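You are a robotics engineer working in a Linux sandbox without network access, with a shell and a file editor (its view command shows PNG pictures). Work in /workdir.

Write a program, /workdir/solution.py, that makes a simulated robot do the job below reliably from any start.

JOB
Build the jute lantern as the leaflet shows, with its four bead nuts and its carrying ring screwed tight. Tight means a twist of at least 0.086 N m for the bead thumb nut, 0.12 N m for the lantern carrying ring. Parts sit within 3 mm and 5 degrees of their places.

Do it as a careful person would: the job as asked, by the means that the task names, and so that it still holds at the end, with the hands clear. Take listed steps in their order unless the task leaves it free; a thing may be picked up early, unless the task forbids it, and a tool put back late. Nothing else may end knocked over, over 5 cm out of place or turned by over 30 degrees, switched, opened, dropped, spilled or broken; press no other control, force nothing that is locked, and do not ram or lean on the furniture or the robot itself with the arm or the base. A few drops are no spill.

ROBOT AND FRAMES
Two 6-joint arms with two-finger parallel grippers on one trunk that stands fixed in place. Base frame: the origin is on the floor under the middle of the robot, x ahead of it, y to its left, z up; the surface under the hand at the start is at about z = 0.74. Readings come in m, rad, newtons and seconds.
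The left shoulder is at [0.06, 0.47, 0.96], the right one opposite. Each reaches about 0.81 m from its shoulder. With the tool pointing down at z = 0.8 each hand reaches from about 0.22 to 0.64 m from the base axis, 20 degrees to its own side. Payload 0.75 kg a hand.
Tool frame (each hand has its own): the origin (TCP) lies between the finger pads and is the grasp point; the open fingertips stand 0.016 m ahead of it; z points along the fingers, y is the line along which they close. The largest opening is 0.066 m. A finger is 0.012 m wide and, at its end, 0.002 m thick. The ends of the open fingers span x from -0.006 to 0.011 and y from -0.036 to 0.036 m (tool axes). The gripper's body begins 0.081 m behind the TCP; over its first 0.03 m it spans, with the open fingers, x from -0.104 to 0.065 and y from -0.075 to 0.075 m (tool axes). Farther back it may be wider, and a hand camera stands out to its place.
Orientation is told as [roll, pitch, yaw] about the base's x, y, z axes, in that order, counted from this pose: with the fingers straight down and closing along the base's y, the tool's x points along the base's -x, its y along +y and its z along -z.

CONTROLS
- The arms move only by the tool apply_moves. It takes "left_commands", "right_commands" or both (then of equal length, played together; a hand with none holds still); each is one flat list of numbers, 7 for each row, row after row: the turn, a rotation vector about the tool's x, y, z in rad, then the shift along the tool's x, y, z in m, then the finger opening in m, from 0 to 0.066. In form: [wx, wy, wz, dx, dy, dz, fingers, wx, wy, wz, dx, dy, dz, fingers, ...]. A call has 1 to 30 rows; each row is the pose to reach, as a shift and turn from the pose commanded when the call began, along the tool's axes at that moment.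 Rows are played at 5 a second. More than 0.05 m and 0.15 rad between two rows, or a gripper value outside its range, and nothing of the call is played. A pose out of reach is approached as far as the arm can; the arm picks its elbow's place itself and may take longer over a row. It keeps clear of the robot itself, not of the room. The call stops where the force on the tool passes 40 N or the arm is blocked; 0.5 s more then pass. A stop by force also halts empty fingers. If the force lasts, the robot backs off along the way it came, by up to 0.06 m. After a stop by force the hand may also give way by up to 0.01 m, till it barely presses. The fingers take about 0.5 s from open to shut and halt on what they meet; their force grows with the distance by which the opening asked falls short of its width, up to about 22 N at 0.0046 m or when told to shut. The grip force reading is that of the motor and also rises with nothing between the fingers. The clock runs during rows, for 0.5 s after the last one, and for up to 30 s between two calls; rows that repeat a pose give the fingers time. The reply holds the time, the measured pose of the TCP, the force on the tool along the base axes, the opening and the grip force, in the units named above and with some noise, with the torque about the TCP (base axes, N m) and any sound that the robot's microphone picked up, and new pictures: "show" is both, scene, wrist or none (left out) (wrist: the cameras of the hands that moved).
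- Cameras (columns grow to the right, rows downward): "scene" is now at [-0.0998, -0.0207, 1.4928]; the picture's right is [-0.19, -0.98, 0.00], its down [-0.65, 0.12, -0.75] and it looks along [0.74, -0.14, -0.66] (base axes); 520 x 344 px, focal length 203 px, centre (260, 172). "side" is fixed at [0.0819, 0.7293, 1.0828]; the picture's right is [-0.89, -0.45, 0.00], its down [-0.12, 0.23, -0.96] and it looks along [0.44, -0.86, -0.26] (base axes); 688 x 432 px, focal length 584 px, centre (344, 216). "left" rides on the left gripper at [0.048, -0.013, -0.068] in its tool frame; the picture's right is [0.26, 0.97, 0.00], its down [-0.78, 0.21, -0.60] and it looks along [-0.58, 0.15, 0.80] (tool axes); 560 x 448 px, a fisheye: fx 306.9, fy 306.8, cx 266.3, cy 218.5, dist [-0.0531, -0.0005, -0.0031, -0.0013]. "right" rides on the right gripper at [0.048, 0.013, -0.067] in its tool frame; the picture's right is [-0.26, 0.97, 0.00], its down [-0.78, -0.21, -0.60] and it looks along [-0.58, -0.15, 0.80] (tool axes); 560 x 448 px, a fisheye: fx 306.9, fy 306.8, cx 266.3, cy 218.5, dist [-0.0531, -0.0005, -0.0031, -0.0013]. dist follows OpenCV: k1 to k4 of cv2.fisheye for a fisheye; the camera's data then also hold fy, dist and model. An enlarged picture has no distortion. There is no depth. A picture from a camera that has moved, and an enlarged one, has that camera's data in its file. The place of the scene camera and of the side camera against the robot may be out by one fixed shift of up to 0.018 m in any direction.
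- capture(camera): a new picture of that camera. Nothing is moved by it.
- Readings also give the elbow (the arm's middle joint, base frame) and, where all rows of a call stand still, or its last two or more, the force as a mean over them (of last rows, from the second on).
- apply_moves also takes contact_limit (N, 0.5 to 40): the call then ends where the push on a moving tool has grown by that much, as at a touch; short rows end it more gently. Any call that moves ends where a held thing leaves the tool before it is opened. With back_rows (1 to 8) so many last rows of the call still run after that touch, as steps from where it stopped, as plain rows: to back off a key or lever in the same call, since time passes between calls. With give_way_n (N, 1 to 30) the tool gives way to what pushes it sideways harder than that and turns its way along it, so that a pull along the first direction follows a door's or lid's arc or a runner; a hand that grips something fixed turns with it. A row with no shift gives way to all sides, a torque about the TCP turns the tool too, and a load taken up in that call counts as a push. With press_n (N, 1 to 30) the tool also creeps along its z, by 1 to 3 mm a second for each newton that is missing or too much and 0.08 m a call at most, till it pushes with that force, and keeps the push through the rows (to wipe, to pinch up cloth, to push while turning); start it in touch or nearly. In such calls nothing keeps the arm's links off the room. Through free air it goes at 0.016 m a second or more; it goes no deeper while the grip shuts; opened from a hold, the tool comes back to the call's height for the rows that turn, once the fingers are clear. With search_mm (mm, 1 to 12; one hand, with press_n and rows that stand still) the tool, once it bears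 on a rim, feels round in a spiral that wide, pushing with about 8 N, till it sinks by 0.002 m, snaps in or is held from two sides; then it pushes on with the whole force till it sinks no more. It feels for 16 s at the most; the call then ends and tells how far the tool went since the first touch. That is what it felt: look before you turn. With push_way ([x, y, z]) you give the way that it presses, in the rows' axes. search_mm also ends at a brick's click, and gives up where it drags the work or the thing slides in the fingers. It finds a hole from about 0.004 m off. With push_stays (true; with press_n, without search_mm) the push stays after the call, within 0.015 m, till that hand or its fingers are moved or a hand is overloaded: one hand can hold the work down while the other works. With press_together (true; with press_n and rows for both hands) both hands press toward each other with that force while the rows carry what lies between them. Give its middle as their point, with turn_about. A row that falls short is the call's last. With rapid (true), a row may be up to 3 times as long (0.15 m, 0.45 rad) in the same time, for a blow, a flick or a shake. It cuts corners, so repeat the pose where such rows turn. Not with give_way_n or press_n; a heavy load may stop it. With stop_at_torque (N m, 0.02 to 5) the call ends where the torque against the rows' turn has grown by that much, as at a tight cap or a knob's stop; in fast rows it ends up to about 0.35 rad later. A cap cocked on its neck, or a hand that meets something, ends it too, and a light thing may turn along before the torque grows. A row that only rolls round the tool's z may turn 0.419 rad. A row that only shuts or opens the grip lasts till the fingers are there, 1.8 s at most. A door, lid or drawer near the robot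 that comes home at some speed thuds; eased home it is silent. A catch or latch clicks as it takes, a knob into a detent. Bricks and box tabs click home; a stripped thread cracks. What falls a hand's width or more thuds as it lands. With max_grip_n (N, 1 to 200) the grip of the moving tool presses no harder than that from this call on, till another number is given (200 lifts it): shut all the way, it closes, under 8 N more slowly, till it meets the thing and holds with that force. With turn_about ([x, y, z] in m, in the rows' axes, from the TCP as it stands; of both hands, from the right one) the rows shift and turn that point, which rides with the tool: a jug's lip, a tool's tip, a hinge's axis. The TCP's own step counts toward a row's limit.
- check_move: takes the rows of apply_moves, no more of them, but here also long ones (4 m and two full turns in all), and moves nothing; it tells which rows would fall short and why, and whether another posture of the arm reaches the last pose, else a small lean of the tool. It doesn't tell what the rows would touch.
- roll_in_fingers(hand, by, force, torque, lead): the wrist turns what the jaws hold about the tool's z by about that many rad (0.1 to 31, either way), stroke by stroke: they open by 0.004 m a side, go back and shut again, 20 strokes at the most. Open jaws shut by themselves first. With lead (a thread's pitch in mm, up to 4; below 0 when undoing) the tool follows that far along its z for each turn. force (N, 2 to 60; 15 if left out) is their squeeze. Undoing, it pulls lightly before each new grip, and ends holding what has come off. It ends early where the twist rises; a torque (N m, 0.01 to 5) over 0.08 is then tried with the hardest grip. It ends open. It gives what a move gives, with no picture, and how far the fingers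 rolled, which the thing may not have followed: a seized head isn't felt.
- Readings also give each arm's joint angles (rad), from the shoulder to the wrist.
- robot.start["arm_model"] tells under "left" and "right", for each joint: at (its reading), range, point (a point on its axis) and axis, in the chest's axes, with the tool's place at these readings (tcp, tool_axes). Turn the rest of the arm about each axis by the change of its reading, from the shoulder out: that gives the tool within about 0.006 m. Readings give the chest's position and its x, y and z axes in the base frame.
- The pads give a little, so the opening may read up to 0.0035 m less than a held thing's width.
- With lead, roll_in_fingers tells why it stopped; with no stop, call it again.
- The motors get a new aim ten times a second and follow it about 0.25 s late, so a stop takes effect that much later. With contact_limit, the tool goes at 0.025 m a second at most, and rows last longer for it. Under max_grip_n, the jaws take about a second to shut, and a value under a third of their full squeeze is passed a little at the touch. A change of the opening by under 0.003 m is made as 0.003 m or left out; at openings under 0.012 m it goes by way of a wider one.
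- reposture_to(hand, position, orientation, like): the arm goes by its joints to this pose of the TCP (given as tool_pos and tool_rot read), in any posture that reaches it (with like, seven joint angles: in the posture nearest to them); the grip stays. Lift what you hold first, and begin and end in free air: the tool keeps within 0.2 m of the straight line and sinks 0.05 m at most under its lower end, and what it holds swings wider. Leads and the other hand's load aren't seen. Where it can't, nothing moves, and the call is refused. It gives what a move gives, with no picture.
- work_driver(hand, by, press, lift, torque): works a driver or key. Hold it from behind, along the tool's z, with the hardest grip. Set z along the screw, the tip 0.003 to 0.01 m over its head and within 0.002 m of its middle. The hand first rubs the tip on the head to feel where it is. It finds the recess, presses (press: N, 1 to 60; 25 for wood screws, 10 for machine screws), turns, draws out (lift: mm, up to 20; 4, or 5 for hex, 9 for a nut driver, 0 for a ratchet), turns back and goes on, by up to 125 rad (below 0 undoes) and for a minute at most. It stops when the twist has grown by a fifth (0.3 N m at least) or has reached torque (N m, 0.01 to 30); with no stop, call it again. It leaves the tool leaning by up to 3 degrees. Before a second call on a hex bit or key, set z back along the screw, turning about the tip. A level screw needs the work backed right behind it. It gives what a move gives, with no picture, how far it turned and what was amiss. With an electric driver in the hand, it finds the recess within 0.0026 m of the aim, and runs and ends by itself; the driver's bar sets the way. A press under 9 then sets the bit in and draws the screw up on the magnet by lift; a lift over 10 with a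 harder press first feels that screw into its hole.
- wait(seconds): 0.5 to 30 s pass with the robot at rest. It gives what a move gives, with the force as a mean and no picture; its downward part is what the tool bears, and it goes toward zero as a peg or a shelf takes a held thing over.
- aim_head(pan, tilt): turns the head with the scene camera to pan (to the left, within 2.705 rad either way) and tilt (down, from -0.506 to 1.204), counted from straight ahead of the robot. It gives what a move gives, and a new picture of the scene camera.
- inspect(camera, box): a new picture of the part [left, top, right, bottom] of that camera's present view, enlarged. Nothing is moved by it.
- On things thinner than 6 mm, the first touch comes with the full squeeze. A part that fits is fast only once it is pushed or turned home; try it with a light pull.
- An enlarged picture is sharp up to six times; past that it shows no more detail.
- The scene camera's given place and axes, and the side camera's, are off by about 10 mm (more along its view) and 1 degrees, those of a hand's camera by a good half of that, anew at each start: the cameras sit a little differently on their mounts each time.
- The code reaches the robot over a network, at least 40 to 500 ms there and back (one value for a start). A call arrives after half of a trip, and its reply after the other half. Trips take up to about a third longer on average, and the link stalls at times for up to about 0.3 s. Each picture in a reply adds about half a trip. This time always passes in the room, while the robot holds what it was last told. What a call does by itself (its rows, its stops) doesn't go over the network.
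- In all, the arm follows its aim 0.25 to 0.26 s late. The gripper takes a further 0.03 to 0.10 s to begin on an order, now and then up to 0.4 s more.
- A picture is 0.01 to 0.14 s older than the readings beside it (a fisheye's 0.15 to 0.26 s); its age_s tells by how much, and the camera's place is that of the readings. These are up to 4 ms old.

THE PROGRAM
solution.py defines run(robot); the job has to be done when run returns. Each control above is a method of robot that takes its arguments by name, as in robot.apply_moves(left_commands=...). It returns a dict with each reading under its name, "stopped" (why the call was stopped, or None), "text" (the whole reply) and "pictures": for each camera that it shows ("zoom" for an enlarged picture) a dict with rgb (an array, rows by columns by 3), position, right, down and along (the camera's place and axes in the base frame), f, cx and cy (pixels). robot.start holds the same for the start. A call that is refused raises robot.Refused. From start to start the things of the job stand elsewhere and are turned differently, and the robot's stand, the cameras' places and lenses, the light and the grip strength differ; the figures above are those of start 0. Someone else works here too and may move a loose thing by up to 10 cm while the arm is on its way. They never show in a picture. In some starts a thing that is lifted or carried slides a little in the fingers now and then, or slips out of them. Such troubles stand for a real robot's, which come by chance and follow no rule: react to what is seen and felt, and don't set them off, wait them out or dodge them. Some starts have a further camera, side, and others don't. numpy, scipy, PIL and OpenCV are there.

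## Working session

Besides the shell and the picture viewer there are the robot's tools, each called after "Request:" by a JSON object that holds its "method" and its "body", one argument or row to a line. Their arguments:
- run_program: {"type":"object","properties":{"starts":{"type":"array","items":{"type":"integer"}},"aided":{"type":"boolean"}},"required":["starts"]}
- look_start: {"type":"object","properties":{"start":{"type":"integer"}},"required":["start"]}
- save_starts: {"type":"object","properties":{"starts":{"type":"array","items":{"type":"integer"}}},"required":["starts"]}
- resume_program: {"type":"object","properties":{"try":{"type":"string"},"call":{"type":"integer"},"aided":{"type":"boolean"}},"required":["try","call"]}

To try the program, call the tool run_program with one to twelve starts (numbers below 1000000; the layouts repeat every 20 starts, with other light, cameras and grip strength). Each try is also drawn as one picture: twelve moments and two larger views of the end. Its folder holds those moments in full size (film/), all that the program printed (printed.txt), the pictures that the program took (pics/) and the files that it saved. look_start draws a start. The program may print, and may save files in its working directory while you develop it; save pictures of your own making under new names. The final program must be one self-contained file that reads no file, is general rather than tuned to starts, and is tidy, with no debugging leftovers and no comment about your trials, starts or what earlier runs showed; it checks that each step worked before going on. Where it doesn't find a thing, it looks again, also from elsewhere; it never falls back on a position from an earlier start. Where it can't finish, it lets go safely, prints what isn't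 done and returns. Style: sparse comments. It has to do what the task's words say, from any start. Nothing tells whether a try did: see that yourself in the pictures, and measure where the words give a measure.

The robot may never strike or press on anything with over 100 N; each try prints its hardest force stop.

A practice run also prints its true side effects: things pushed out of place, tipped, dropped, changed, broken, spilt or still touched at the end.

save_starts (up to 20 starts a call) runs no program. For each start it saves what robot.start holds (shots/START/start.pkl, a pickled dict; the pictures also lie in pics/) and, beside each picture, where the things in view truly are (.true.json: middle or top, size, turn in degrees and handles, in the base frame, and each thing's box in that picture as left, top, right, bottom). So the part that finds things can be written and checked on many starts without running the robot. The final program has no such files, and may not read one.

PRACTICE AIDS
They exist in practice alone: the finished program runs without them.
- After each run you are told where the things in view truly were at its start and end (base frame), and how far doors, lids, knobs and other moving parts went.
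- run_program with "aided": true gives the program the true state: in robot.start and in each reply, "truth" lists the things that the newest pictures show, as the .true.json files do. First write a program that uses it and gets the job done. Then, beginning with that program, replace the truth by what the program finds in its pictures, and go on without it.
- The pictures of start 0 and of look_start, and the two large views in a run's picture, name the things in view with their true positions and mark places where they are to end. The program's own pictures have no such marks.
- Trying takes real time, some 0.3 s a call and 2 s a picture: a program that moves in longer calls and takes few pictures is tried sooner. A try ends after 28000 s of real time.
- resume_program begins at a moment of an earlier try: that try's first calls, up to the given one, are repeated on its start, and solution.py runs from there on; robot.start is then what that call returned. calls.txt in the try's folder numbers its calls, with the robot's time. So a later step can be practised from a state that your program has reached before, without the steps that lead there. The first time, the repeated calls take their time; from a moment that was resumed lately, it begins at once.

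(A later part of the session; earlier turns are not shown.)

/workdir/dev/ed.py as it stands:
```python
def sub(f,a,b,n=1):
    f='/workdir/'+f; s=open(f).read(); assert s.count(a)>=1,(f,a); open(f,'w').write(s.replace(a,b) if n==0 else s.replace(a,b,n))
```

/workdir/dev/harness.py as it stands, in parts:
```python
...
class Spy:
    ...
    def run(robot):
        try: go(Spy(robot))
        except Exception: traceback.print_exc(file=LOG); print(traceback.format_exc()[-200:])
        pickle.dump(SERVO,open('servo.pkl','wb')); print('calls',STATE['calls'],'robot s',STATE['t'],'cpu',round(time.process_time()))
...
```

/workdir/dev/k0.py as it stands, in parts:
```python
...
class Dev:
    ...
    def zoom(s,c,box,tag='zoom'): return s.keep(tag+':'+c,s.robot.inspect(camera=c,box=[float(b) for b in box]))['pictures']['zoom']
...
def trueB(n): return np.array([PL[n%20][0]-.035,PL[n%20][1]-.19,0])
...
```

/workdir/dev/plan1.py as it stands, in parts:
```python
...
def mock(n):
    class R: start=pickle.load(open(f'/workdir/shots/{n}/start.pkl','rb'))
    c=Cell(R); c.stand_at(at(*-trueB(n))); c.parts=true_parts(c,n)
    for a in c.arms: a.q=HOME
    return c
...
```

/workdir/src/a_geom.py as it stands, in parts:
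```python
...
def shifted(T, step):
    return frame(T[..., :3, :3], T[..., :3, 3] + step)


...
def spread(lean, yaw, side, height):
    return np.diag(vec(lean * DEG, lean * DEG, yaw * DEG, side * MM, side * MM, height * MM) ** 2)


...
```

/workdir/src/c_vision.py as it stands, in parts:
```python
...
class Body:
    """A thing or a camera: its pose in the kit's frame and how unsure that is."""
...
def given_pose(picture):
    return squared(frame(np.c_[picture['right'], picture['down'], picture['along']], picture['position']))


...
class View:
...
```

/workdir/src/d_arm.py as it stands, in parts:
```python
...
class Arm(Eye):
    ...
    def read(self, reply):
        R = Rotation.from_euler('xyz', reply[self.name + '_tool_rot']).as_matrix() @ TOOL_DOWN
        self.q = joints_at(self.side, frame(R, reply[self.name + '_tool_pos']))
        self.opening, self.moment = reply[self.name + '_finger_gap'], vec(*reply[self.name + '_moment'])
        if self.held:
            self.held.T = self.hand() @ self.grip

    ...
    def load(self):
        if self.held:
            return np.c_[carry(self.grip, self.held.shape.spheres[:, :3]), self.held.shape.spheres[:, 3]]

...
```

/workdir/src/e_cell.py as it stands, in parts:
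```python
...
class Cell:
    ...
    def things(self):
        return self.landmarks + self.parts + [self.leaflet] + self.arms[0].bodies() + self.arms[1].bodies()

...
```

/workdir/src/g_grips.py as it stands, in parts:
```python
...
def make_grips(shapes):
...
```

Request:
{"method": "resume_program", "body": {
  "try": "011_start30",
  "call": 421
}}

```text
start 30: the program ran to its end; ended at 2113 s after 818 calls; force stops 0; side effects: ln nut3 is still touched; picture: runs/012_start30/film.png
truly, at the start (base frame, m): brass candle socket middle [0.304, 0.162, 0.758], turned 35.0 degrees; battery candle middle [0.495, -0.505, 0.777], turned 107.0 degrees; grooved lantern post middle [0.325, 0.005, 0.802], turned 90.0 degrees; grooved lantern post middle [0.325, -0.06, 0.802], turned 180.0 degrees; grooved lantern post middle [0.325, -0.33, 0.802], turned 90.0 degrees; grooved lantern post middle [0.325, -0.395, 0.802], turned 180.0 degrees; rosette panel middle [0.435, 0.14, 0.8], turned -90.0 degrees; rosette panel middle [0.535, -0.53, 0.8], turned -90.0 degrees; lattice panel middle [0.435, -0.53, 0.8], turned -90.0 degrees; lattice panel middle [0.535, 0.14, 0.8], turned -90.0 degrees; lantern top plate middle [0.49, -0.005, 0.761], turned -90.0 degrees; lantern roof middle [0.49, -0.385, 0.787], turned -90.0 degrees; bead thumb nut middle [0.282, -0.054, 0.756], turned 174.0 degrees; bead thumb nut middle [0.376, -0.35, 0.756], turned 25.0 degrees; bead thumb nut middle [0.383, -0.424, 0.756], turned 162.0 degrees; bead thumb nut middle [0.343, -0.447, 0.756], turned 36.0 degrees
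truly, at the end (base frame, m): brass candle socket middle [0.455, -0.192, 0.776], turned 160.0 degrees; battery candle middle [0.456, -0.189, 0.799], turned 19.0 degrees; grooved lantern post middle [0.409, -0.142, 0.815], turned -90.0 degrees; grooved lantern post middle [0.501, -0.142, 0.815], turned 179.0 degrees; grooved lantern post middle [0.409, -0.233, 0.824], turned 0.0 degrees; grooved lantern post middle [0.501, -0.234, 0.824], turned 90.0 degrees; rosette panel middle [0.409, -0.187, 0.822], turned -90.0 degrees; rosette panel middle [0.5, -0.187, 0.822], turned -90.0 degrees; lattice panel middle [0.456, -0.233, 0.826], turned 180.0 degrees; lattice panel middle [0.455, -0.142, 0.817], turned 180.0 degrees; lantern top plate middle [0.455, -0.182, 0.876], turned -180.0 degrees; lantern roof middle [0.49, -0.385, 0.787], turned -90.0 degrees; bead thumb nut middle [0.501, -0.135, 0.883], turned 13.0 degrees; bead thumb nut middle [0.376, -0.35, 0.756], turned 25.0 degrees; bead thumb nut middle [0.383, -0.424, 0.756], turned 162.0 degrees; bead thumb nut middle [0.409, -0.135, 0.883], turned -35.0 degrees
se Stopped(f'the {self.name} arm was {reply["stopped"]}')
<run_path>.Stopped: the right arm was stopped in row 1 (right hand): the held thing left the tool; the commanded pose is now the measured one

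calls 1243 robot s 2113.0 cpu 69
```

Request:
{"method": "resume_program", "body": {
  "try": "011_start25",
  "call": 445
}}

```text
start 25: the program ran to its end; ended at 1116 s after 289 calls; force stops 0; side effects: none; picture: runs/013_start25/film.png
truly, at the start (base frame, m): brass candle socket middle [0.413, 0.119, 0.758], turned 77.0 degrees; battery candle middle [0.543, -0.468, 0.777], turned 28.0 degrees; grooved lantern post middle [0.375, 0.055, 0.802], turned 90.0 degrees; grooved lantern post middle [0.375, -0.01, 0.802], turned 180.0 degrees; grooved lantern post middle [0.375, -0.28, 0.802], turned 90.0 degrees; grooved lantern post middle [0.375, -0.345, 0.802], turned 180.0 degrees; rosette panel middle [0.485, 0.19, 0.8], turned -90.0 degrees; rosette panel middle [0.585, -0.48, 0.8], turned -90.0 degrees; lattice panel middle [0.485, -0.48, 0.8], turned -90.0 degrees; lattice panel middle [0.585, 0.19, 0.8], turned -90.0 degrees; lantern top plate middle [0.54, 0.045, 0.761], turned -90.0 degrees; lantern roof middle [0.517, -0.345, 0.787], turned 178.0 degrees; bead thumb nut middle [0.297, -0.189, 0.75], turned 93.0 degrees; bead thumb nut middle [0.336, 0.062, 0.756], turned -29.0 degrees; bead thumb nut middle [0.316, -0.349, 0.756], turned 149.0 degrees; bead thumb nut middle [0.417, -0.29, 0.756], turned 39.0 degrees
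truly, at the end (base frame, m): brass candle socket middle [0.505, -0.146, 0.77], turned 179.0 degrees; battery candle middle [0.505, -0.145, 0.793], turned -60.0 degrees; grooved lantern post middle [0.46, -0.099, 0.814], turned -88.0 degrees; grooved lantern post middle [0.552, -0.099, 0.814], turned 179.0 degrees; grooved lantern post middle [0.459, -0.191, 0.814], turned 0.0 degrees; grooved lantern post middle [0.552, -0.191, 0.814], turned 90.0 degrees; rosette panel middle [0.46, -0.145, 0.816], turned -90.0 degrees; rosette panel middle [0.551, -0.145, 0.816], turned 90.0 degrees; lattice panel middle [0.507, -0.191, 0.816], turned 0.0 degrees; lattice panel middle [0.507, -0.099, 0.816], turned 180.0 degrees; lantern top plate middle [0.505, -0.146, 0.871], turned -1.0 degrees; lantern roof middle [0.517, -0.345, 0.787], turned 178.0 degrees; bead thumb nut middle [0.297, -0.189, 0.75], turned 93.0 degrees; bead thumb nut middle [0.336, 0.062, 0.756], turned -29.0 degrees; bead thumb nut middle [0.316, -0.349, 0.756], turned 149.0 degrees; bead thumb nut middle [0.417, -0.29, 0.756], turned 39.0 degrees
s, j)
    ~~~~~~~~~~^^^^^^^^^^^^^^^^^^^^^
  File "/workdir/src/h_hands.py", line 73, in reach
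    raise Trouble(f'the {part.name} is not where it was')
<run_path>.Trouble: the nut is not where it was

calls 738 robot s 1115.4 cpu 33
```

Request:
{"method": "resume_program", "body": {
  "try": "011_start20",
  "call": 414
}}

```text
start 20: the program ran to its end; ended at 1059 s after 279 calls; force stops 0; side effects: ln nut2 is still touched; picture: runs/014_start20/film.png
truly, at the start (base frame, m): brass candle socket middle [0.438, 0.308, 0.758], turned 70.0 degrees; battery candle middle [0.337, -0.33, 0.777], turned -174.0 degrees; grooved lantern post middle [0.375, 0.155, 0.802], turned 90.0 degrees; grooved lantern post middle [0.375, 0.09, 0.802], turned 180.0 degrees; grooved lantern post middle [0.375, -0.18, 0.802], turned 90.0 degrees; grooved lantern post middle [0.375, -0.245, 0.802], turned 180.0 degrees; rosette panel middle [0.485, 0.29, 0.8], turned -90.0 degrees; rosette panel middle [0.585, -0.38, 0.8], turned -90.0 degrees; lattice panel middle [0.485, -0.38, 0.8], turned -90.0 degrees; lattice panel middle [0.585, 0.29, 0.8], turned -90.0 degrees; lantern top plate middle [0.54, 0.145, 0.761], turned -90.0 degrees; lantern roof middle [0.54, -0.235, 0.787], turned -90.0 degrees; bead thumb nut middle [0.337, -0.248, 0.756], turned 143.0 degrees; bead thumb nut middle [0.323, 0.111, 0.756], turned 65.0 degrees; bead thumb nut middle [0.307, -0.171, 0.752], turned 49.0 degrees; bead thumb nut middle [0.339, -0.104, 0.756], turned 103.0 degrees
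truly, at the end (base frame, m): brass candle socket middle [0.504, -0.045, 0.77], turned -41.0 degrees; battery candle middle [0.504, -0.044, 0.793], turned 120.0 degrees; grooved lantern post middle [0.458, 0.001, 0.814], turned -90.0 degrees; grooved lantern post middle [0.55, 0.001, 0.814], turned 180.0 degrees; grooved lantern post middle [0.458, -0.091, 0.814], turned 0.0 degrees; grooved lantern post middle [0.55, -0.091, 0.814], turned 90.0 degrees; rosette panel middle [0.458, -0.045, 0.816], turned 90.0 degrees; rosette panel middle [0.551, -0.045, 0.816], turned -90.0 degrees; lattice panel middle [0.504, -0.09, 0.816], turned -180.0 degrees; lattice panel middle [0.503, 0.002, 0.816], turned 0.0 degrees; lantern top plate middle [0.504, -0.046, 0.871], turned -90.0 degrees; lantern roof middle [0.54, -0.235, 0.787], turned -90.0 degrees; bead thumb nut middle [0.337, -0.248, 0.756], turned 143.0 degrees; bead thumb nut middle [0.323, 0.111, 0.756], turned 65.0 degrees; bead thumb nut middle [0.555, 0.004, 0.898], turned 50.0 degrees; bead thumb nut middle [0.339, -0.104, 0.756], turned 103.0 degrees
^^^^^^^^^^^^^^^^^^^^^^^^
  File "/workdir/src/d_arm.py", line 210, in slide
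    raise Trouble(f'the {self.name} arm does not reach that far')
<run_path>.Trouble: the right arm does not reach that far

calls 697 robot s 1058.2 cpu 33
```

```bash
cd /workdir; for r in 012_start30 013_start25 014_start20; do grep -E "PLAN|PLACED|misses [1-9]|grip p" runs/$r/log.txt | sed -E 's/\[ +/[/g; s/ +/ /g; s/([0-9])\.([0-9])[0-9]+/\1.\2/g' | cut -c1-105 | head -24; echo; done; grep -h "panel 0\.\|plate 0\." runs/01[234]*/log.txt | awk '{print $3,$4}' | tr '\n' ' '
```

```text
[425 665s] PLAN panel straight right 0.0 w 5.0
[435 690s] grip panel 3.8 5.0 [-0.0 0.0 0.0 0.0 -0.2 0.0]
[480 748s] PLACED panel [-0. -0.0 0.0 -0.9 -1.2 -0.0]
[480 748s] PLAN panel straight right 1.6 w 5.0
[492 784s] grip panel 3.8 5.0 [-0.6 0.0 0.4 -2.2 -0.5 -4.8]
[533 840s] PLACED panel [-0.2 -0.9 -0.2 2.5 1.8 -0.2]
[533 840s] PLAN panel handover left 2.0 w 5.0
[542 869s] grip panel 3.8 5.0 [0.3 -0.2 -0.0 -0.0 0.3 -0.3]
[556 894s] grip panel 3.8 5.0 [0.1 -0.1 0.0 -0.4 0.0 0.3 ]
[602 956s] PLACED panel [0. -0.0 0.3 0.4 0.3 -0.2 ]
[602 956s] PLAN panel straight right 0.0 w 5.0
[611 983s] grip panel 3.8 5.0 [-0.0 -0.2 0.0 0.5 0.0 -0.7 ]
[656 1039s] PLACED panel [0.1 -0.1 0.0 1.3 1.1 -0.2]
[656 1039s] PLAN plate straight right 0.1 w 30.3
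[669 1069s] grip plate 29.0 30.3 [-0.3 0.2 0.3 0.2 0.1 0.9]
[700 1109s] PLACED plate [0.0 0.4 0.3 0.2 0.0 0.3 ]
[700 1109s] PLAN nut straight right 0.6 w 20.5
[744 1177s] insert nut h 1.2 due 7.5 misses 1 [-0.1 3.5 2.4 0.2 0.4] [-0.1 0.2 0.0]
[752 1184s] PLACED nut [-0.1 3.9 2.4 0.2 0.2 -0.5]
[1027 1717s] PLAN nut straight right 0.6 w 20.5
[1074 1781s] PLACED nut [-0.2 -0.5 -0.0 0.5 -0.7 -0.3]

[449 675s] PLAN panel straight right 0.2 w 5.0
[459 699s] grip panel 3.8 5.0 [0.1 -0.0 -0.2 -0.0 0.3 -0.0]
[504 751s] PLACED panel [0.3 0.1 0.2 -0.6 0.8 0.0]
[504 751s] PLAN panel handover left 2.0 w 5.0
[513 777s] grip panel 3.9 5.0 [0.1 -0.3 0.0 0.7 -0.5 1.2]
[523 797s] grip panel 3.8 5.0 [-0.0 0.0 -0.1 0.3 0.6 -0.9]
[570 855s] PLACED panel [0.1 0.1 0.4 0.0 0.8 -0.0]
[570 855s] PLAN panel handover left 2.0 w 5.0
[578 878s] grip panel 3.8 5.0 [-0. 0.2 0.2 -0. -0.6 -1.6]
[591 902s] grip panel 3.8 5.0 [-0.1 0.1 -0.0 0.4 1.0 -3.6]
[635 956s] PLACED panel [0.7 0.0 -0.0 0.4 1.2 0.5]
[635 956s] PLAN panel straight right 0.0 w 5.0
[644 978s] grip panel 3.8 5.0 [0.0 -0.1 -0.0 0.8 -0.7 -0.0]
[688 1026s] PLACED panel [-0.1 -0.2 0.3 2.1 0.7 0.4]
[688 1026s] PLAN plate straight right 0.7 w 30.3
[701 1054s] grip plate 28.8 30.3 [0.1 0.0 -0.4 0.3 -1.0 -2.5]
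[732 1096s] PLACED plate [-0.0 0.1 -0.5 -0.3 -0.0 0.3]
[732 1096s] PLAN nut straight right 3.6 w 20.5

[418 634s] PLAN panel straight right 0.7 w 5.0
[425 655s] grip panel 4.0 5.0 [-0.0 -0.1 0.1 -0.2 0.3 -1.9]
[463 705s] PLACED panel [0.1 -0.1 -0.2 0.9 -0.4 -0.1]
[463 705s] PLAN panel straight left 0.4 w 5.0
[475 730s] grip panel 4.0 5.0 [-0.3 0.1 -0.3 0.0 -0.0 0.1]
[521 788s] PLACED panel [0.0 0.1 -0.1 -0.4 -0.3 -0.2]
[521 788s] PLAN panel straight left 0.5 w 5.0
[528 808s] grip panel 4.0 5.0 [-0.1 0.1 0.1 0.3 0.1 -1.2]
[574 864s] PLACED panel [-0.6 0.0 0.0 -2.1 -0.3 0.0]
[574 864s] PLAN panel straight right 0.1 w 5.0
[583 889s] grip panel 4.0 5.0 [0.1 -0.2 -0.1 0.2 -0.1 -0.0]
[628 944s] PLACED panel [-0.0 -0.7 0.1 0.7 1.0 -0.0]
[628 944s] PLAN plate straight left 0.2 w 30.3
[637 968s] grip plate 29.0 30.3 [-0.2 -0.4 -0.1 1.1 -0.8 0.8]
[664 1005s] PLACED plate [-0.0 0.3 -0.3 0.1 -0.7 0.2 ]
[664 1005s] PLAN nut straight right 0.9 w 20.5

panel 0.72/73 panel 0.79/104 panel 0.79/794 panel 0.79/747 panel 0.73/63 panel 0.75/60 panel 0.72/408 panel 0.72/384 panel 0.74/337 panel 0.74/108 panel 0.76/147 panel 0.77/560 panel 0.77/860 panel 0.66/130 panel 0.75/81 panel 0.76/315 panel 0.80/198 panel 0.72/292 panel 0.71/98 panel 0.76/121 panel 0.82/84 panel 0.69/123 panel 0.71/127 panel 0.78/647 panel 0.76/615 panel 0.70/73 panel 0.69/59 panel 0.73/268 panel 0.74/253 panel 0.76/206 panel 0.68/75 panel 0.70/109 panel 0.79/600 panel 0.79/568 panel 0.75/68 panel 0.74/64 panel 0.79/299 panel 0.79/235 panel 0.72/210 plate 0.78/243 plate 0.72/220 plate 0.72/498 plate 0.72/495 plate 0.71/484 plate 0.70/534 panel 0.65/104 panel 0.77/131 panel 0.77/766 panel 0.78/737 panel 0.78/116 panel 0.78/90 panel 0.79/264 panel 0.77/133 panel 0.76/267 panel 0.77/98 panel 0.77/136 panel 0.77/143 panel 0.68/136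 panel 0.65/122 panel 0.78/770 panel 0.78/732 panel 0.73/74 panel 0.75/61 panel 0.78/316 panel 0.79/297 panel 0.76/284 panel 0.80/92 panel 0.77/142 panel 0.81/145 panel 0.70/130 panel 0.71/122 panel 0.80/720 panel 0.76/716 panel 0.72/76 panel 0.74/61 panel 0.76/337 panel 0.77/276 panel 0.77/272 panel 0.75/109 panel 0.74/114 panel 0.81/690 panel 0.80/620 panel 0.75/102 panel 0.75/97 panel 0.78/264 panel 0.77/257 panel 0.75/250 plate 0.70/197 plate 0.74/179 plate 0.76/439 plate 0.79/429 plate 0.76/409 plate 0.75/444 panel 0.75/125 panel 0.74/152 panel 0.78/396 panel 0.76/391 panel 0.73/146 panel 0.76/122 panel 0.79/63 panel 0.75/60 panel 0.77/122 panel 0.81/188 panel 0.83/76 panel 0.79/524 panel 0.76/514 panel 0.80/47 panel 0.81/69 panel 0.72/328 panel 0.74/307 panel 0.67/428 panel 0.76/173 panel 0.78/77 panel 0.79/347 panel 0.80/345 panel 0.81/73 panel 0.79/49 panel 0.78/190 panel 0.76/173 panel 0.74/278 panel 0.69/117 panel 0.69/154 panel 0.78/600 panel 0.76/539 panel 0.77/134 panel 0.77/115 panel 0.75/193 panel 0.80/153 panel 0.76/139 plate 0.79/239 plate 0.76/258 plate 0.74/473 plate 0.71/480 plate 0.71/450 plate 0.76/458 
```

```bash
cd /workdir && V='look|nut 0\.|gap 0' W=200 tools/lg 012_start30 'CHECKPOINT 11' 130 | sed -E 's/^\[[0-9]+ /[/' | awk '!/turn gap/ || NR>22' | head -95
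```

```text
[1109s] CHECKPOINT 11
[1109s] PLAN nut straight right 0.6 w 20.5
[1131s] grip nut 19.6 20.5 [0.1 -0.2 -0.4 0.6 0.7 -0.3]
[1156s] insert nut h 22.2 due inf misses 0 [-0.1 1.9 -0.2 0.4 0] [-0.1 0.1 0]
[1166s] insert nut h 7.6 due 7.5 misses 0 [-0.2 1.9 -0.2 -0.8 -0.8] [-0.2 0.1 0]
[1177s] insert nut h 1.2 due 7.5 misses 1 [-0.1 3.5 2.4 0.2 0.4] [-0.1 0.2 0]
[1184s] PLACED nut [-0.1 3.9 2.4 0.2 0.2 -0.5]
[1184s] ARC right 0 138.0 -84.0
[1212s] shut 8 gap 20.3 F 8.6 f [-6.1 -2.7 -0.7] m [0 -0.1 0]
[1233s] STROKE 0 turned 0.6 z 138.4 G 8
[1237s] shut 8 gap 19.9 F 7.5 f [11.6 8.4 -1] m [0 0 0]
[1258s] STROKE 1 turned 1.2 z 137.8 G 8
[1265s] shut 8 gap 19.9 F 6.9 f [-4.9 -2.6 1.1] m [0 0 0]
[1286s] STROKE 2 turned 1.8 z 137.5 G 8
[1294s] shut 8 gap 19.9 F 7.1 f [9.1 6.9 0] m [0 0 0]
[1314s] STROKE 3 turned 2.4 z 136.4 G 8
[1318s] shut 8 gap 19.9 F 5.2 f [4.4 2.7 0.1] m [0 0 0]
[1339s] STROKE 4 turned 3.0 z 136.6 G 8
[1345s] shut 8 gap 19.9 F 5.6 f [7.5 5.3 0] m [0 -0.1 0]
[1354s] turn gap 19.9 F 5.1 f [9.9 8 1.9] m [-0.1 0 0.0] lag [4.2 -45.9 -8.9 -2.8 4.3 9.0] off [0 -0.3 -0.8]
[1366s] STROKE 5 turned 3.7 z 135.4 G 8
[1373s] shut 8 gap 19.6 F 9.0 f [13.6 10.9 0.2] m [-0.2 0.1 0]
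[1374s] turn gap 19.6 F 9.3 f [-11.3 -7.2 0.4] m [0.1 -0.2 0] lag [-3.5 -2.9 -19.1 1.6 7.4 6.2] off [-0.4 0.2 0.5]
[1376s] turn gap 19.6 F 8.8 f [-8.2 -5.8 0.1] m [0.1 0 0] lag [-4.0 -0.7 -27.1 2.9 15.5 7.8] off [-0.5 0.2 -0.6]
[1379s] turn gap 19.6 F 8.5 f [5.5 5.2 0.1] m [0 0 0] lag [-3.7 -44.1 -15.2 -3.2 10.5 11.3] off [-0.3 0.4 -1.3]
[1384s] turn gap 19.6 F 9.3 f [14.6 9.4 -0.1] m [0 0.3 0] lag [1.2 -41.5 -17.9 -0.9 13.6 8.9] off [-0.4 0.7 -1.1]
[1396s] STROKE 6 turned 4.3 z 135.1 G 8
[1404s] shut 8 gap 19.9 F 6.6 f [11.6 8.7 -0.5] m [-0.1 0.1 0]
[1405s] turn gap 19.9 F 6.1 f [-6.8 -3.8 0.5] m [0 0.0 0] lag [-2.5 -8.3 -12.7 2.7 4.6 8.1] off [0.4 0 -0.5]
[1407s] turn gap 19.9 F 6.9 f [-5.6 -2.7 1] m [0 0 0.0] lag [-2.1 -12.3 -6.1 1.1 -2.4 4.7] off [0.2 0 -0.8]
[1410s] turn gap 19.9 F 6.6 f [11.9 9.5 0.8] m [-0.1 0 0.0] lag [-4.2 -44.5 -11.4 -1.1 5.3 10.6] off [-0.6 0 -1.3]
[1415s] turn gap 19.9 F 6.6 f [3.8 2.4 -0.6] m [0.1 0 0] lag [0 -45.1 -8.5 0.9 7.3 6.0] off [0 0.9 -1.2]
[1427s] STROKE 7 turned 4.9 z 134.5 G 8
[1431s] shut 8 gap 19.9 F 5.9 f [12.6 9.1 0] m [0 0.2 0]
[1433s] turn gap 19.9 F 5.1 f [-11.1 -7.6 -0.5] m [0 -0.2 0] lag [-2.9 -4.9 -16.2 0.6 6.6 8.1] off [-0.1 0.3 0.2]
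[1434s] turn gap 19.9 F 4.9 f [-13.8 -8.9 0] m [0.1 -0.1 0] lag [-2.4 -6.5 -13.8 0.4 3.7 9.7] off [0 0.1 0]
[1438s] turn gap 19.9 F 5.6 f [5.4 5.5 1] m [0.1 0 0] lag [-6.0 -47.8 -6 2.3 7.3 3.4] off [0.6 0.9 -1.2]
[1442s] turn gap 19.9 F 5.1 f [14.1 10.2 -0.4] m [-0.1 0.1 0] lag [3.5 -42.9 -13.6 -0.7 8.8 9.4] off [0.1 -0.7 -1.3]
[1454s] STROKE 8 turned 5.5 z 134.0 G 8
[1458s] shut 8 gap 19.9 F 5.3 f [10.7 8 0.3] m [-0.1 0 0]
[1460s] turn gap 19.6 F 8.8 f [-9.8 -6.2 -0.9] m [0.1 -0.2 0] lag [-2.9 -0.4 -24.0 -0.3 12.8 6.4] off [-0.4 0.3 0.3]
[1461s] turn gap 19.6 F 9.3 f [-9.1 -5 -0.7] m [0 0 0] lag [-4.6 2.1 -27.7 1.6 15.7 9.6] off [-0.8 0.7 0.7]
[1464s] turn gap 19.6 F 9.1 f [12.6 10.3 1.7] m [-0.2 0.1 0] lag [-4.7 -45.4 -7.5 -0.8 7.2 9.2] off [0.4 0.9 -0.3]
[1470s] turn gap 20.3 F 7.0 f [7.8 5.9 0.7] m [-0.1 0.1 0] lag [2.6 -41.5 -14.7 0 8.9 10.7] off [0 -0.4 -0.8]
[1482s] STROKE 9 turned 6.1 z 133.7 G 8
[1489s] shut 8 gap 19.9 F 8.3 f [3.3 2.5 4] m [-0.1 0.2 0]
[1490s] turn gap 20.6 F 9.8 f [-1.4 -0.6 0.1] m [-0.1 0.1 0] lag [-2.0 -7.6 -18.3 -0.5 10.0 16.1] off [0.3 -0.2 -1.8]
[1492s] turn gap 19.9 F 7.9 f [-10.8 -6.6 -3.3] m [0.1 -0.1 0] lag [-2.1 -5.9 -19.3 1.3 9.1 10.1] off [0 -0.3 -1.2]
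[1495s] turn gap 19.9 F 8.0 f [4.1 4.8 -1.6] m [0 -0.2 0.1] lag [-2.6 -46.8 -12.6 -4.9 6.2 16.0] off [-0.5 0 -1.1]
[1500s] turn gap 20.3 F 9.1 f [12.7 10.4 -0.6] m [-0.1 0.1 0] lag [1.6 -43.9 -14.1 -0.5 9.8 12.4] off [-0.3 0.6 -0.5]
[1512s] STROKE 10 turned 6.7 z 133.7 G 8
[1515s] shut 8 gap 19.9 F 6.5 f [2.1 2.2 0.1] m [0.1 -0.2 0]
[1517s] turn gap 20.6 F 8.7 f [-9.9 -5.7 0] m [0 -0.2 0] lag [-1.5 2.7 -29.9 0.7 18.1 15.7] off [0 -0.4 0.4]
[1518s] turn gap 19.9 F 6.2 f [-9.6 -6.2 0.2] m [0.1 -0.2 0] lag [-1.8 1.3 -27 -2.8 16.1 8.1] off [-0.3 0.3 0.5]
[1522s] turn gap 19.9 F 7.0 f [8.1 6.5 0] m [0 0 0.1] lag [-2.6 -46.8 -8.9 -4.6 4.7 16.9] off [0 0.2 0]
[1527s] turn gap 17.1 F 8.6 f [1.1 -1.8 -0.3] m [0.1 -0.2 0] lag [8.4 -45.2 -7.5 1.9 -0.9 6.8] off [1.5 -3.2 0.7]
[1539s] STROKE 11 turned 7.4 z 134.2 G 8
[1546s] shut 8 gap 19.9 F 8.5 f [6.1 4.3 6] m [-0.1 0.1 0]
[1548s] turn gap 20.6 F 6.1 f [-11.8 -9.2 -0.8] m [0 -0.1 0] lag [-0.3 -8.7 -17.5 3.6 7.4 9.5] off [0.5 -1.0 -2.7]
[1550s] turn gap 19.9 F 5.4 f [0.7 2.3 2.2] m [0 0.2 0] lag [-0.3 -10.4 -10.9 -1.2 1.1 5.8] off [0.3 -0.4 -1.7]
[1554s] turn gap 19.9 F 5.5 f [13.5 10.7 -1.7] m [0 0.2 0] lag [-1.6 -46.8 -15.7 -2.6 6.9 13.6] off [-0.6 -0.4 -1.6]
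[1558s] turn gap 20.3 F 8.3 f [10 6.5 -1.2] m [0 0 0.0] lag [3.6 -41.1 -22.0 -1.8 15.6 11.5] off [-0.2 0 -0.8]
[1571s] STROKE 12 turned 8.0 z 133.6 G 8
[1576s] shut 6 gap 19.6 F 7.5 f [8.4 5.8 -0.2] m [0 0.0 0]
[1578s] turn gap 20.6 F 7.1 f [-11.9 -8.7 0.5] m [0.2 -0.1 0] lag [0.3 -6.8 -10.4 1.5 0.3 8.2] off [0.8 -0.6 0.4]
[1579s] turn gap 19.9 F 5.5 f [-11.9 -8.7 0] m [0.1 -0.1 0] lag [-0.3 -3.0 -17.7 4.4 4.6 8.3] off [0.4 -1.2 0.2]
[1583s] turn gap 19.9 F 4.6 f [12.9 9.2 0.6] m [0 0.1 0] lag [-1.7 -50.2 -3.9 -0.7 0.2 12.1] off [0.4 -0.1 0.2]
[1588s] turn gap 20.3 F 6.2 f [7.1 5.7 -0.3] m [0.1 -0.1 0] lag [2.3 -48.8 -8.6 1.1 3.5 12.8] off [-0.1 0 -0.9]
[1600s] STROKE 13 turned 8.6 z 133.5 G 6
[1604s] shut 10 gap 19.6 F 9.6 f [4 2.9 0.3] m [0 0 0]
[1605s] turn gap 20.3 F 11.3 f [-10.5 -7.6 0] m [0 -0.2 0.1] lag [-1.6 0.7 -25.4 0.7 14.5 18.6] off [0 0.2 0]
[1607s] turn gap 19.9 F 10.4 f [-5.3 -2.2 1.2] m [0 0.1 0] lag [-1.7 0.6 -25.1 1.9 13.3 9.5] off [-0.1 0 0]
[1610s] turn gap 19.6 F 9.1 f [11 8.9 -0.2] m [-0.1 0.1 0] lag [-1.9 -43.8 -17.5 -2.3 9.5 16.4] off [-0.3 -0.1 -0.5]
[1615s] turn gap 19.9 F 10.3 f [11.3 7.4 -0.2] m [-0.1 0.1 0.1] lag [3.4 -40.4 -20.0 2.4 12.7 15.8] off [0.2 -0.7 0]
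[1627s] STROKE 14 turned 9.2 z 133.6 G 10
[1631s] shut 15 gap 19.6 F 13.0 f [1.3 0.7 -0.2] m [0 -0.2 0]
[1632s] turn gap 19.9 F 15.3 f [-11.5 -8.5 0.4] m [0 -0.1 0.1] lag [0.2 -3.9 -14.0 1.7 1.9 16.2] off [0.5 -0.8 0.9]
[1634s] turn gap 19.9 F 13.6 f [-7.7 -7.2 1] m [0 0 0] lag [-0.8 -4.0 -14.3 3.2 1.4 12] off [0.2 -0.7 0.7]
[1637s] turn gap 19.6 F 13.1 f [10.5 7.5 -0.4] m [0 0 0.0] lag [-3.3 -45.2 -11.7 1.0 8.3 10.4] off [0.5 0.4 0]
[1642s] turn gap 19.6 F 13.5 f [11.3 7.9 -0.2] m [0 0.1 0.1] lag [2.3 -42.0 -15.8 1.6 10.3 23.5] off [0.1 0.1 0]
[1654s] STROKE 15 turned 9.8 z 133.5 G 15
[1658s] shut 200 gap 19.2 F 32.5 f [-9.7 -7.2 -0.3] m [0 0 0.0]
[1660s] turn gap 19.2 F 33.0 f [-5.2 -2.9 0.5] m [-0.1 0 0.2] lag [-3.6 -6.5 -14.3 3.9 5.5 27.1] off [-0.1 0.7 -0.4]
[1661s] turn gap 19.9 F 33.6 f [-7.3 -5.5 0.5] m [0 0 0.2] lag [-3.8 -0.6 -24.7 2.2 15.1 23.1] off [-0.1 0.6 -0.3]
[1665s] turn gap 19.9 F 32.9 f [7.5 6.1 -1] m [-0.1 0.1 0.1] lag [-3.9 -40.1 -22.9 1.2 13.0 21.0] off [-0.8 -0.1 -1.0]
[1670s] turn gap 19.6 F 33.1 f [1.6 1 0.2] m [0 0 0.1] lag [0.9 -46.3 -8.1 1.9 4.5 11.1] off [0 0.9 -0.5]
[1682s] STROKE 16 turned 10.4 z 134.1 G 200
[1689s] shut 200 gap 19.9 F 33.3 f [-3.5 -1.5 0.3] m [-0.1 0 0]
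[1690s] turn gap 19.2 F 33.0 f [-11.8 -8.2 1.3] m [0 -0.1 0] lag [1.2 -1.3 -16.3 3.5 5.3 8.6] off [0.5 -0.3 1.4]
[1692s] turn gap 19.6 F 33.0 f [-9.9 -7.3 0.3] m [0 -0.1 0.2] lag [-1.1 4.6 -31.6 -0.3 18.9 26.8] off [0.1 -0.6 0.1]
[1695s] turn gap 19.9 F 32.9 f [12.8 9.9 1] m [-0.1 0.1 0.2] lag [-2.0 -42.3 -15.5 1.0 10.7 19.4] off [0.9 -0.5 -0.1]
[1700s] turn gap 19.9 F 33.2 f [3.9 2.7 -1.5] m [0.1 0 0] lag [2.6 -39.8 -19.9 -1.0 13.4 13.9] off [0 0.1 -0.5]
[1712s] STROKE 17 turned 11.1 z 133.4 G 200
[1717s] CHECKPOINT 12
[1717s] PLAN nut straight right 0.6 w 20.5
```

```bash
cd /workdir && python3 - <<'E'
import re
for line in open('runs/012_start30/log.txt'):
    m=re.search(r'(turn|shut \d+) gap ([\d.]+) F ([\d.]+) f \[(.*?)\] m \[(.*?)\](?: lag \[(.*?)\] off \[(.*?)\])?',line)
    if m:
        mz=m[5].split()[2]
        print((f'{m[1]}:{mz}' if not m[6] else f'({mz} {float(m[6].split()[5]):.0f} F{float(m[3]):.0f})'),end=' ')
    if 'STROKE' in line: print('z',line.split()[7])
E
echo; tail -32 runs/012_start30/log.txt | grep -v "^  " | sed -E 's/\[ +/[/g; s/ +/ /g; s/([0-9])\.([0-9])[0-9]+/\1.\2/g' | cut -c1-190
```

```text
shut 8:0.01 (0.02 7 F6) z 138.43
shut 8:0.01 (0.05 8 F7) z 137.83
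shut 8:-0.02 (0.05 6 F6) z 137.57
shut 8:0.04 (0.02 5 F6) z 136.46
shut 8:0.01 (0.04 3 F4) z 136.66
shut 8:0. (0.05 9 F5) z 135.47
shut 8:-0.01 (0.05 6 F9) (0.04 8 F9) (0.01 11 F8) (0.01 9 F9) z 135.10
shut 8:0.01 (0.02 8 F6) (0.01 5 F7) (0.03 11 F7) (0.05 6 F7) z 134.56
shut 8:-0.02 (0.02 8 F5) (0.03 10 F5) (0.02 3 F6) (0.02 9 F5) z 134.05
shut 8:0. (0.01 6 F9) (0. 10 F9) (0.05 9 F9) (0.09 11 F7) z 133.71
shut 8:0.02 (0.08 16 F10) (0.03 10 F8) (0.11 16 F8) (0.08 12 F9) z 133.70
shut 8:0.02 (0.05 16 F9) (-0.04 8 F6) (0.13 17 F7) (0.03 7 F9) z 134.21
shut 8:0.04 (0.05 10 F6) (0.01 6 F5) (0.06 14 F6) (0.09 12 F8) z 133.62
shut 6:0.08 (0.05 8 F7) (-0.01 8 F6) (0.06 12 F5) (0.08 13 F6) z 133.57
shut 10:0.05 (0.1 19 F11) (0.02 10 F10) (0.09 16 F9) (0.14 16 F10) z 133.63
shut 15:-0.02 (0.14 16 F15) (0.04 12 F14) (0.06 10 F13) (0.19 24 F14) z 133.55
shut 200:0.02 (0.28 27 F33) (0.24 23 F34) (0.18 21 F33) (0.14 11 F33) z 134.16
shut 200:-0.03 (0.01 9 F33) (0.29 27 F33) (0.2 19 F33) (0.09 14 F33) z 133.48
shut 8:0.01 (0.01 8 F7) z 137.90
shut 8:0.01 (0.06 20 F6) z 137.40
shut 8:0.04 (0.02 12 F9) z 136.82
shut 8:0. (0.06 9 F6) z 136.27
shut 8:-0.01 (0.01 15 F9) z 135.83
shut 8:-0.04 (0.01 15 F5) z 135.28
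shut 8:-0.01 (-0.01 5 F6) (0.01 6 F6) (0.05 10 F6) (0.02 14 F6) z 134.83
shut 8:0. (0.05 11 F6) (0.08 8 F6) (0.01 11 F6) (0.01 12 F6) z 134.40
shut 8:0.01 (0. 4 F6) (0.07 8 F6) (0.02 14 F5) (0.04 9 F6) z 133.92
shut 8:0.01 (0.01 6 F6) (0.01 10 F6) (0.01 5 F6) (0.12 17 F8) z 133.46
shut 8:0.03 (0.04 12 F8) (0.11 13 F5) (0.11 11 F6) (0.07 7 F7) z 133.44
shut 8:0.03 (0.04 9 F8) (0.05 17 F5) (0.04 15 F5) (0.03 9 F2) 
[1223 2071s] look154 q=0.7 r[0. -0. 0. 0.0 0.0 0. ] l[-0. 0. -0.0 -0.0 -0.0 0.0] s[-0. 0. -0. -0.0 0.0 0.0] base [-0.3 1.1 0.0] 0.5s
[1223 2071s] nut 0.7/129 p[-44.9 47.0 133.7 ] lean[0.4 -1.1 ] yaw138.1 d [0. -0. 0.0 0. 0.0 -0.4]
[1223 2071s] STROKE 9 turned 6.0 z 133.4 G 8
[1224 2075s] shut 8 gap 20.3 F 6.2 f [7.8 6.5 -0.4] m [-0.2 0.2 0.0]
[1225 2076s] turn gap 20.6 F 8.2 f [-6.3 -6.1 1.9] m [-0.0 0.1 0.0] lag [0.4 -3.6 -11.1 4.7 -2.3 12.0] off [1.3 -0.8 0.6 ]
[1226 2078s] turn gap 19.9 F 5.1 f [-6.3 -6.7 1.8] m [-0.1 0.1 0.1] lag [0.7 -1.8 -15.2 1.2 -2.3 12.6] off [0.0 -1.1 0.2]
[1227 2081s] turn gap 19.9 F 5.8 f [4.4 4.2 -0.5] m [0.0 -0.0 0.1] lag [-1.1 -44.5 -3.0 -0.0 2.6 10.9] off [0.4 0.1 -0.7]
[1228 2086s] turn gap 20.3 F 7.1 f [5.5 5.6 0. ] m [0.0 -0.0 0.0] lag [1.1 -43.9 -4.6 4.9 2.6 6.5] off [-0.1 0.0 -1.3]
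[1237 2098s] look155 q=0.6 r[0. -0. -0. 0.0 -0. 0.0] l[-0. 0. -0.0 -0.0 -0.0 0.0] s[-0. 0. -0. -0. 0.0 0.0] base [-0.4 1.2 0.0] 0.4s
[1237 2098s] nut 0.7/129 p[-44.9 47.0 133.6] lean[0.4 -1.1] yaw138.1 d [0.0 0. 0.0 0.0 -0.0 -0.0]
[1237 2098s] STROKE 10 turned 6.6 z 133.4 G 8
[1238 2101s] shut 8 gap 19.9 F 6.2 f [6.1 5.4 -0.4] m [-0.1 0.0 0.0]
[1239 2102s] turn gap 20.6 F 8.2 f [-10. -8.8 1.3] m [0.0 -0.1 0.0] lag [-1.1 -3.9 -13.6 5.0 3.4 9.4] off [1.1 0. -0.2]
[1240 2104s] turn gap 19.9 F 5.4 f [-9. -7.7 1.4] m [-0.0 -0.0 0.0] lag [0.2 -2.4 -17.3 -0.7 3.2 16.8] off [0.0 -0.3 -0.5]
[1241 2107s] turn gap 19.9 F 4.9 f [6. 6.5 -0.3] m [0.1 -0.0 0.0] lag [-0.1 -40.6 -9.2 -1.7 9.0 15.2] off [0.4 -0.4 -0.7]
[1242 2112s] turn gap 9.5 F 1.7 f [6.2 2.9 -0.8] m [0.0 -0.1 0.0] lag [8.2 -38. -8.3 4.1 4.1 8.7] off [1.5 -2.5 0.2]
[1243 2113s] STOPPED stopped in row 1 (right hand): the held thing left the tool; the commanded pose is now the measured one
Traceback (most recent call last):
<run_path>.Stopped: the right arm was stopped in row 1 (right hand): the held thing left the tool; the commanded pose is now the measured one
```

```bash
cd /workdir
ls runs/011_start25/pics | grep png | head -12; python3 - <<'E'
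import glob,cv2,numpy as np
rows=[]
for r in ['011_start25','011_start36','011_start20','010_start31']:
    f=sorted(glob.glob(f'/workdir/runs/{r}/pics/*zoom.png'))[:3]
    rows.append(np.hstack([cv2.imread(x) for x in f[::-1]]))
cv2.imwrite('/tmp/m.png',np.vstack(rows))
E
```

```text
000_left.png
000_right.png
000_scene.png
000_side.png
003_scene.png
004_zoom.png
005_zoom.png
006_zoom.png
009_right.png
010_zoom.png
011_right.png
013_right.png
```

View /tmp/m.png

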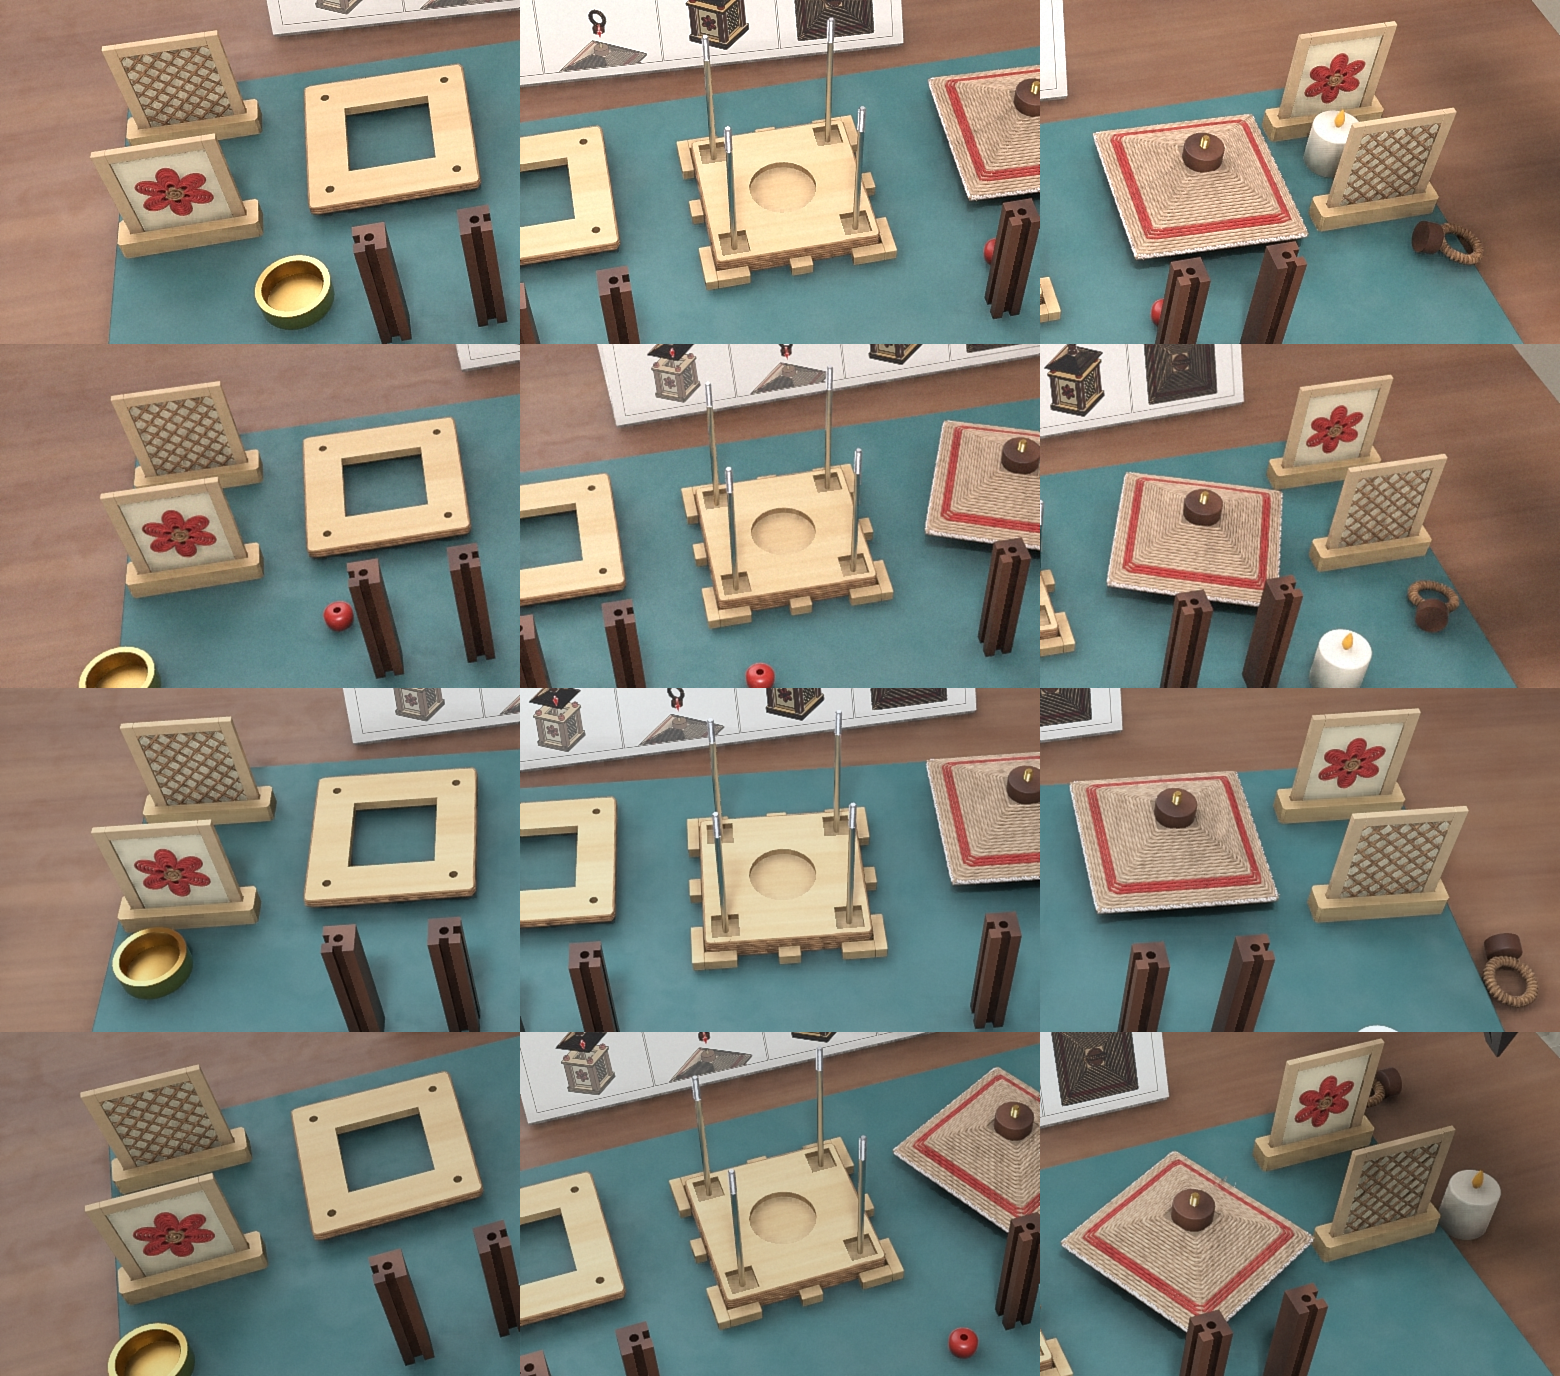

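```bash
cd /workdir && cat > dev/data.py <<'E'
exec(open('/workdir/dev/harness.py').read())
def load_pic(f):
    d=json.load(open(f[:-4]+'.json')); d['rgb']=cv2.imread(f)[...,::-1].copy(); return d
def load_ck(f):
    S={k:m(DIM) for k,m in MAKERS.items()}
    class Un(pickle.Unpickler):
        def persistent_load(self,p): return S[p[1]] if p[0]=='shape' else globals()[p[1]]
    w,st=Un(open(f,'rb')).load(); w.grips=make_grips(w.shapes); return w
def head_set(run):
    n=int(run.split('start')[1]); c=mock(n); fs=sorted(glob.glob(f'/workdir/runs/{run}/pics/*zoom.png'))[:3]
    pic=load_pic([f for f in sorted(glob.glob(f'/workdir/runs/{run}/pics/*scene.png'))][1])
    cam=Body('scene',shifted(given_pose(pic),-trueB(n)),cov=spread(1,1,15,15))
    fit([View(pic,cam)],c.things(),[cam],c.landmarks+c.parts,starts=64,rounds=6)
    return c,pic,cam,fs
E
cat runs/011_start25/pics/004_zoom.json | tr -d ' \n'; echo; cat runs/011_start25/pics/003_scene.json | tr -d ' \n'; echo;  cat runs/011_start25/pics/010_zoom.json | tr -d ' \n'; echo; cat runs/011_start25/pics/009_right.json | tr -d ' \n'
```

```text
{"position":[-0.1106,-0.0231,1.4778],"right":[-0.2328,-0.9725,0.0],"down":[-0.7383,0.1767,-0.651],"along":[0.6331,-0.1515,-0.7591],"f":1294.2,"cx":-70.2,"cy":248.5,"age_s":0.039}
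{"position":[-0.1106,-0.0231,1.4778],"right":[-0.2327,-0.9726,0.0],"down":[-0.7383,0.1766,-0.6509],"along":[0.633,-0.1514,-0.7592],"f":215.8,"cx":260.0,"cy":172.0,"age_s":0.045}
{"position":[0.2845,-0.2876,1.0095],"right":[-0.2453,0.9692,-0.0216],"down":[0.8485,0.2255,0.4787],"along":[0.4688,0.0992,-0.8777],"f":560.1,"cx":124.9,"cy":101.9,"age_s":0.194}
{"position":[0.2845,-0.2876,1.0095],"right":[-0.2453,0.9692,-0.0216],"down":[0.8485,0.2255,0.4787],"along":[0.4688,0.0991,-0.8777],"f":306.9,"cx":266.3,"cy":218.5,"fy":306.8,"dist":[-0.0531,-0.0005,-0.0031,-0.0013],"model":"fisheye","age_s":0.213}
```

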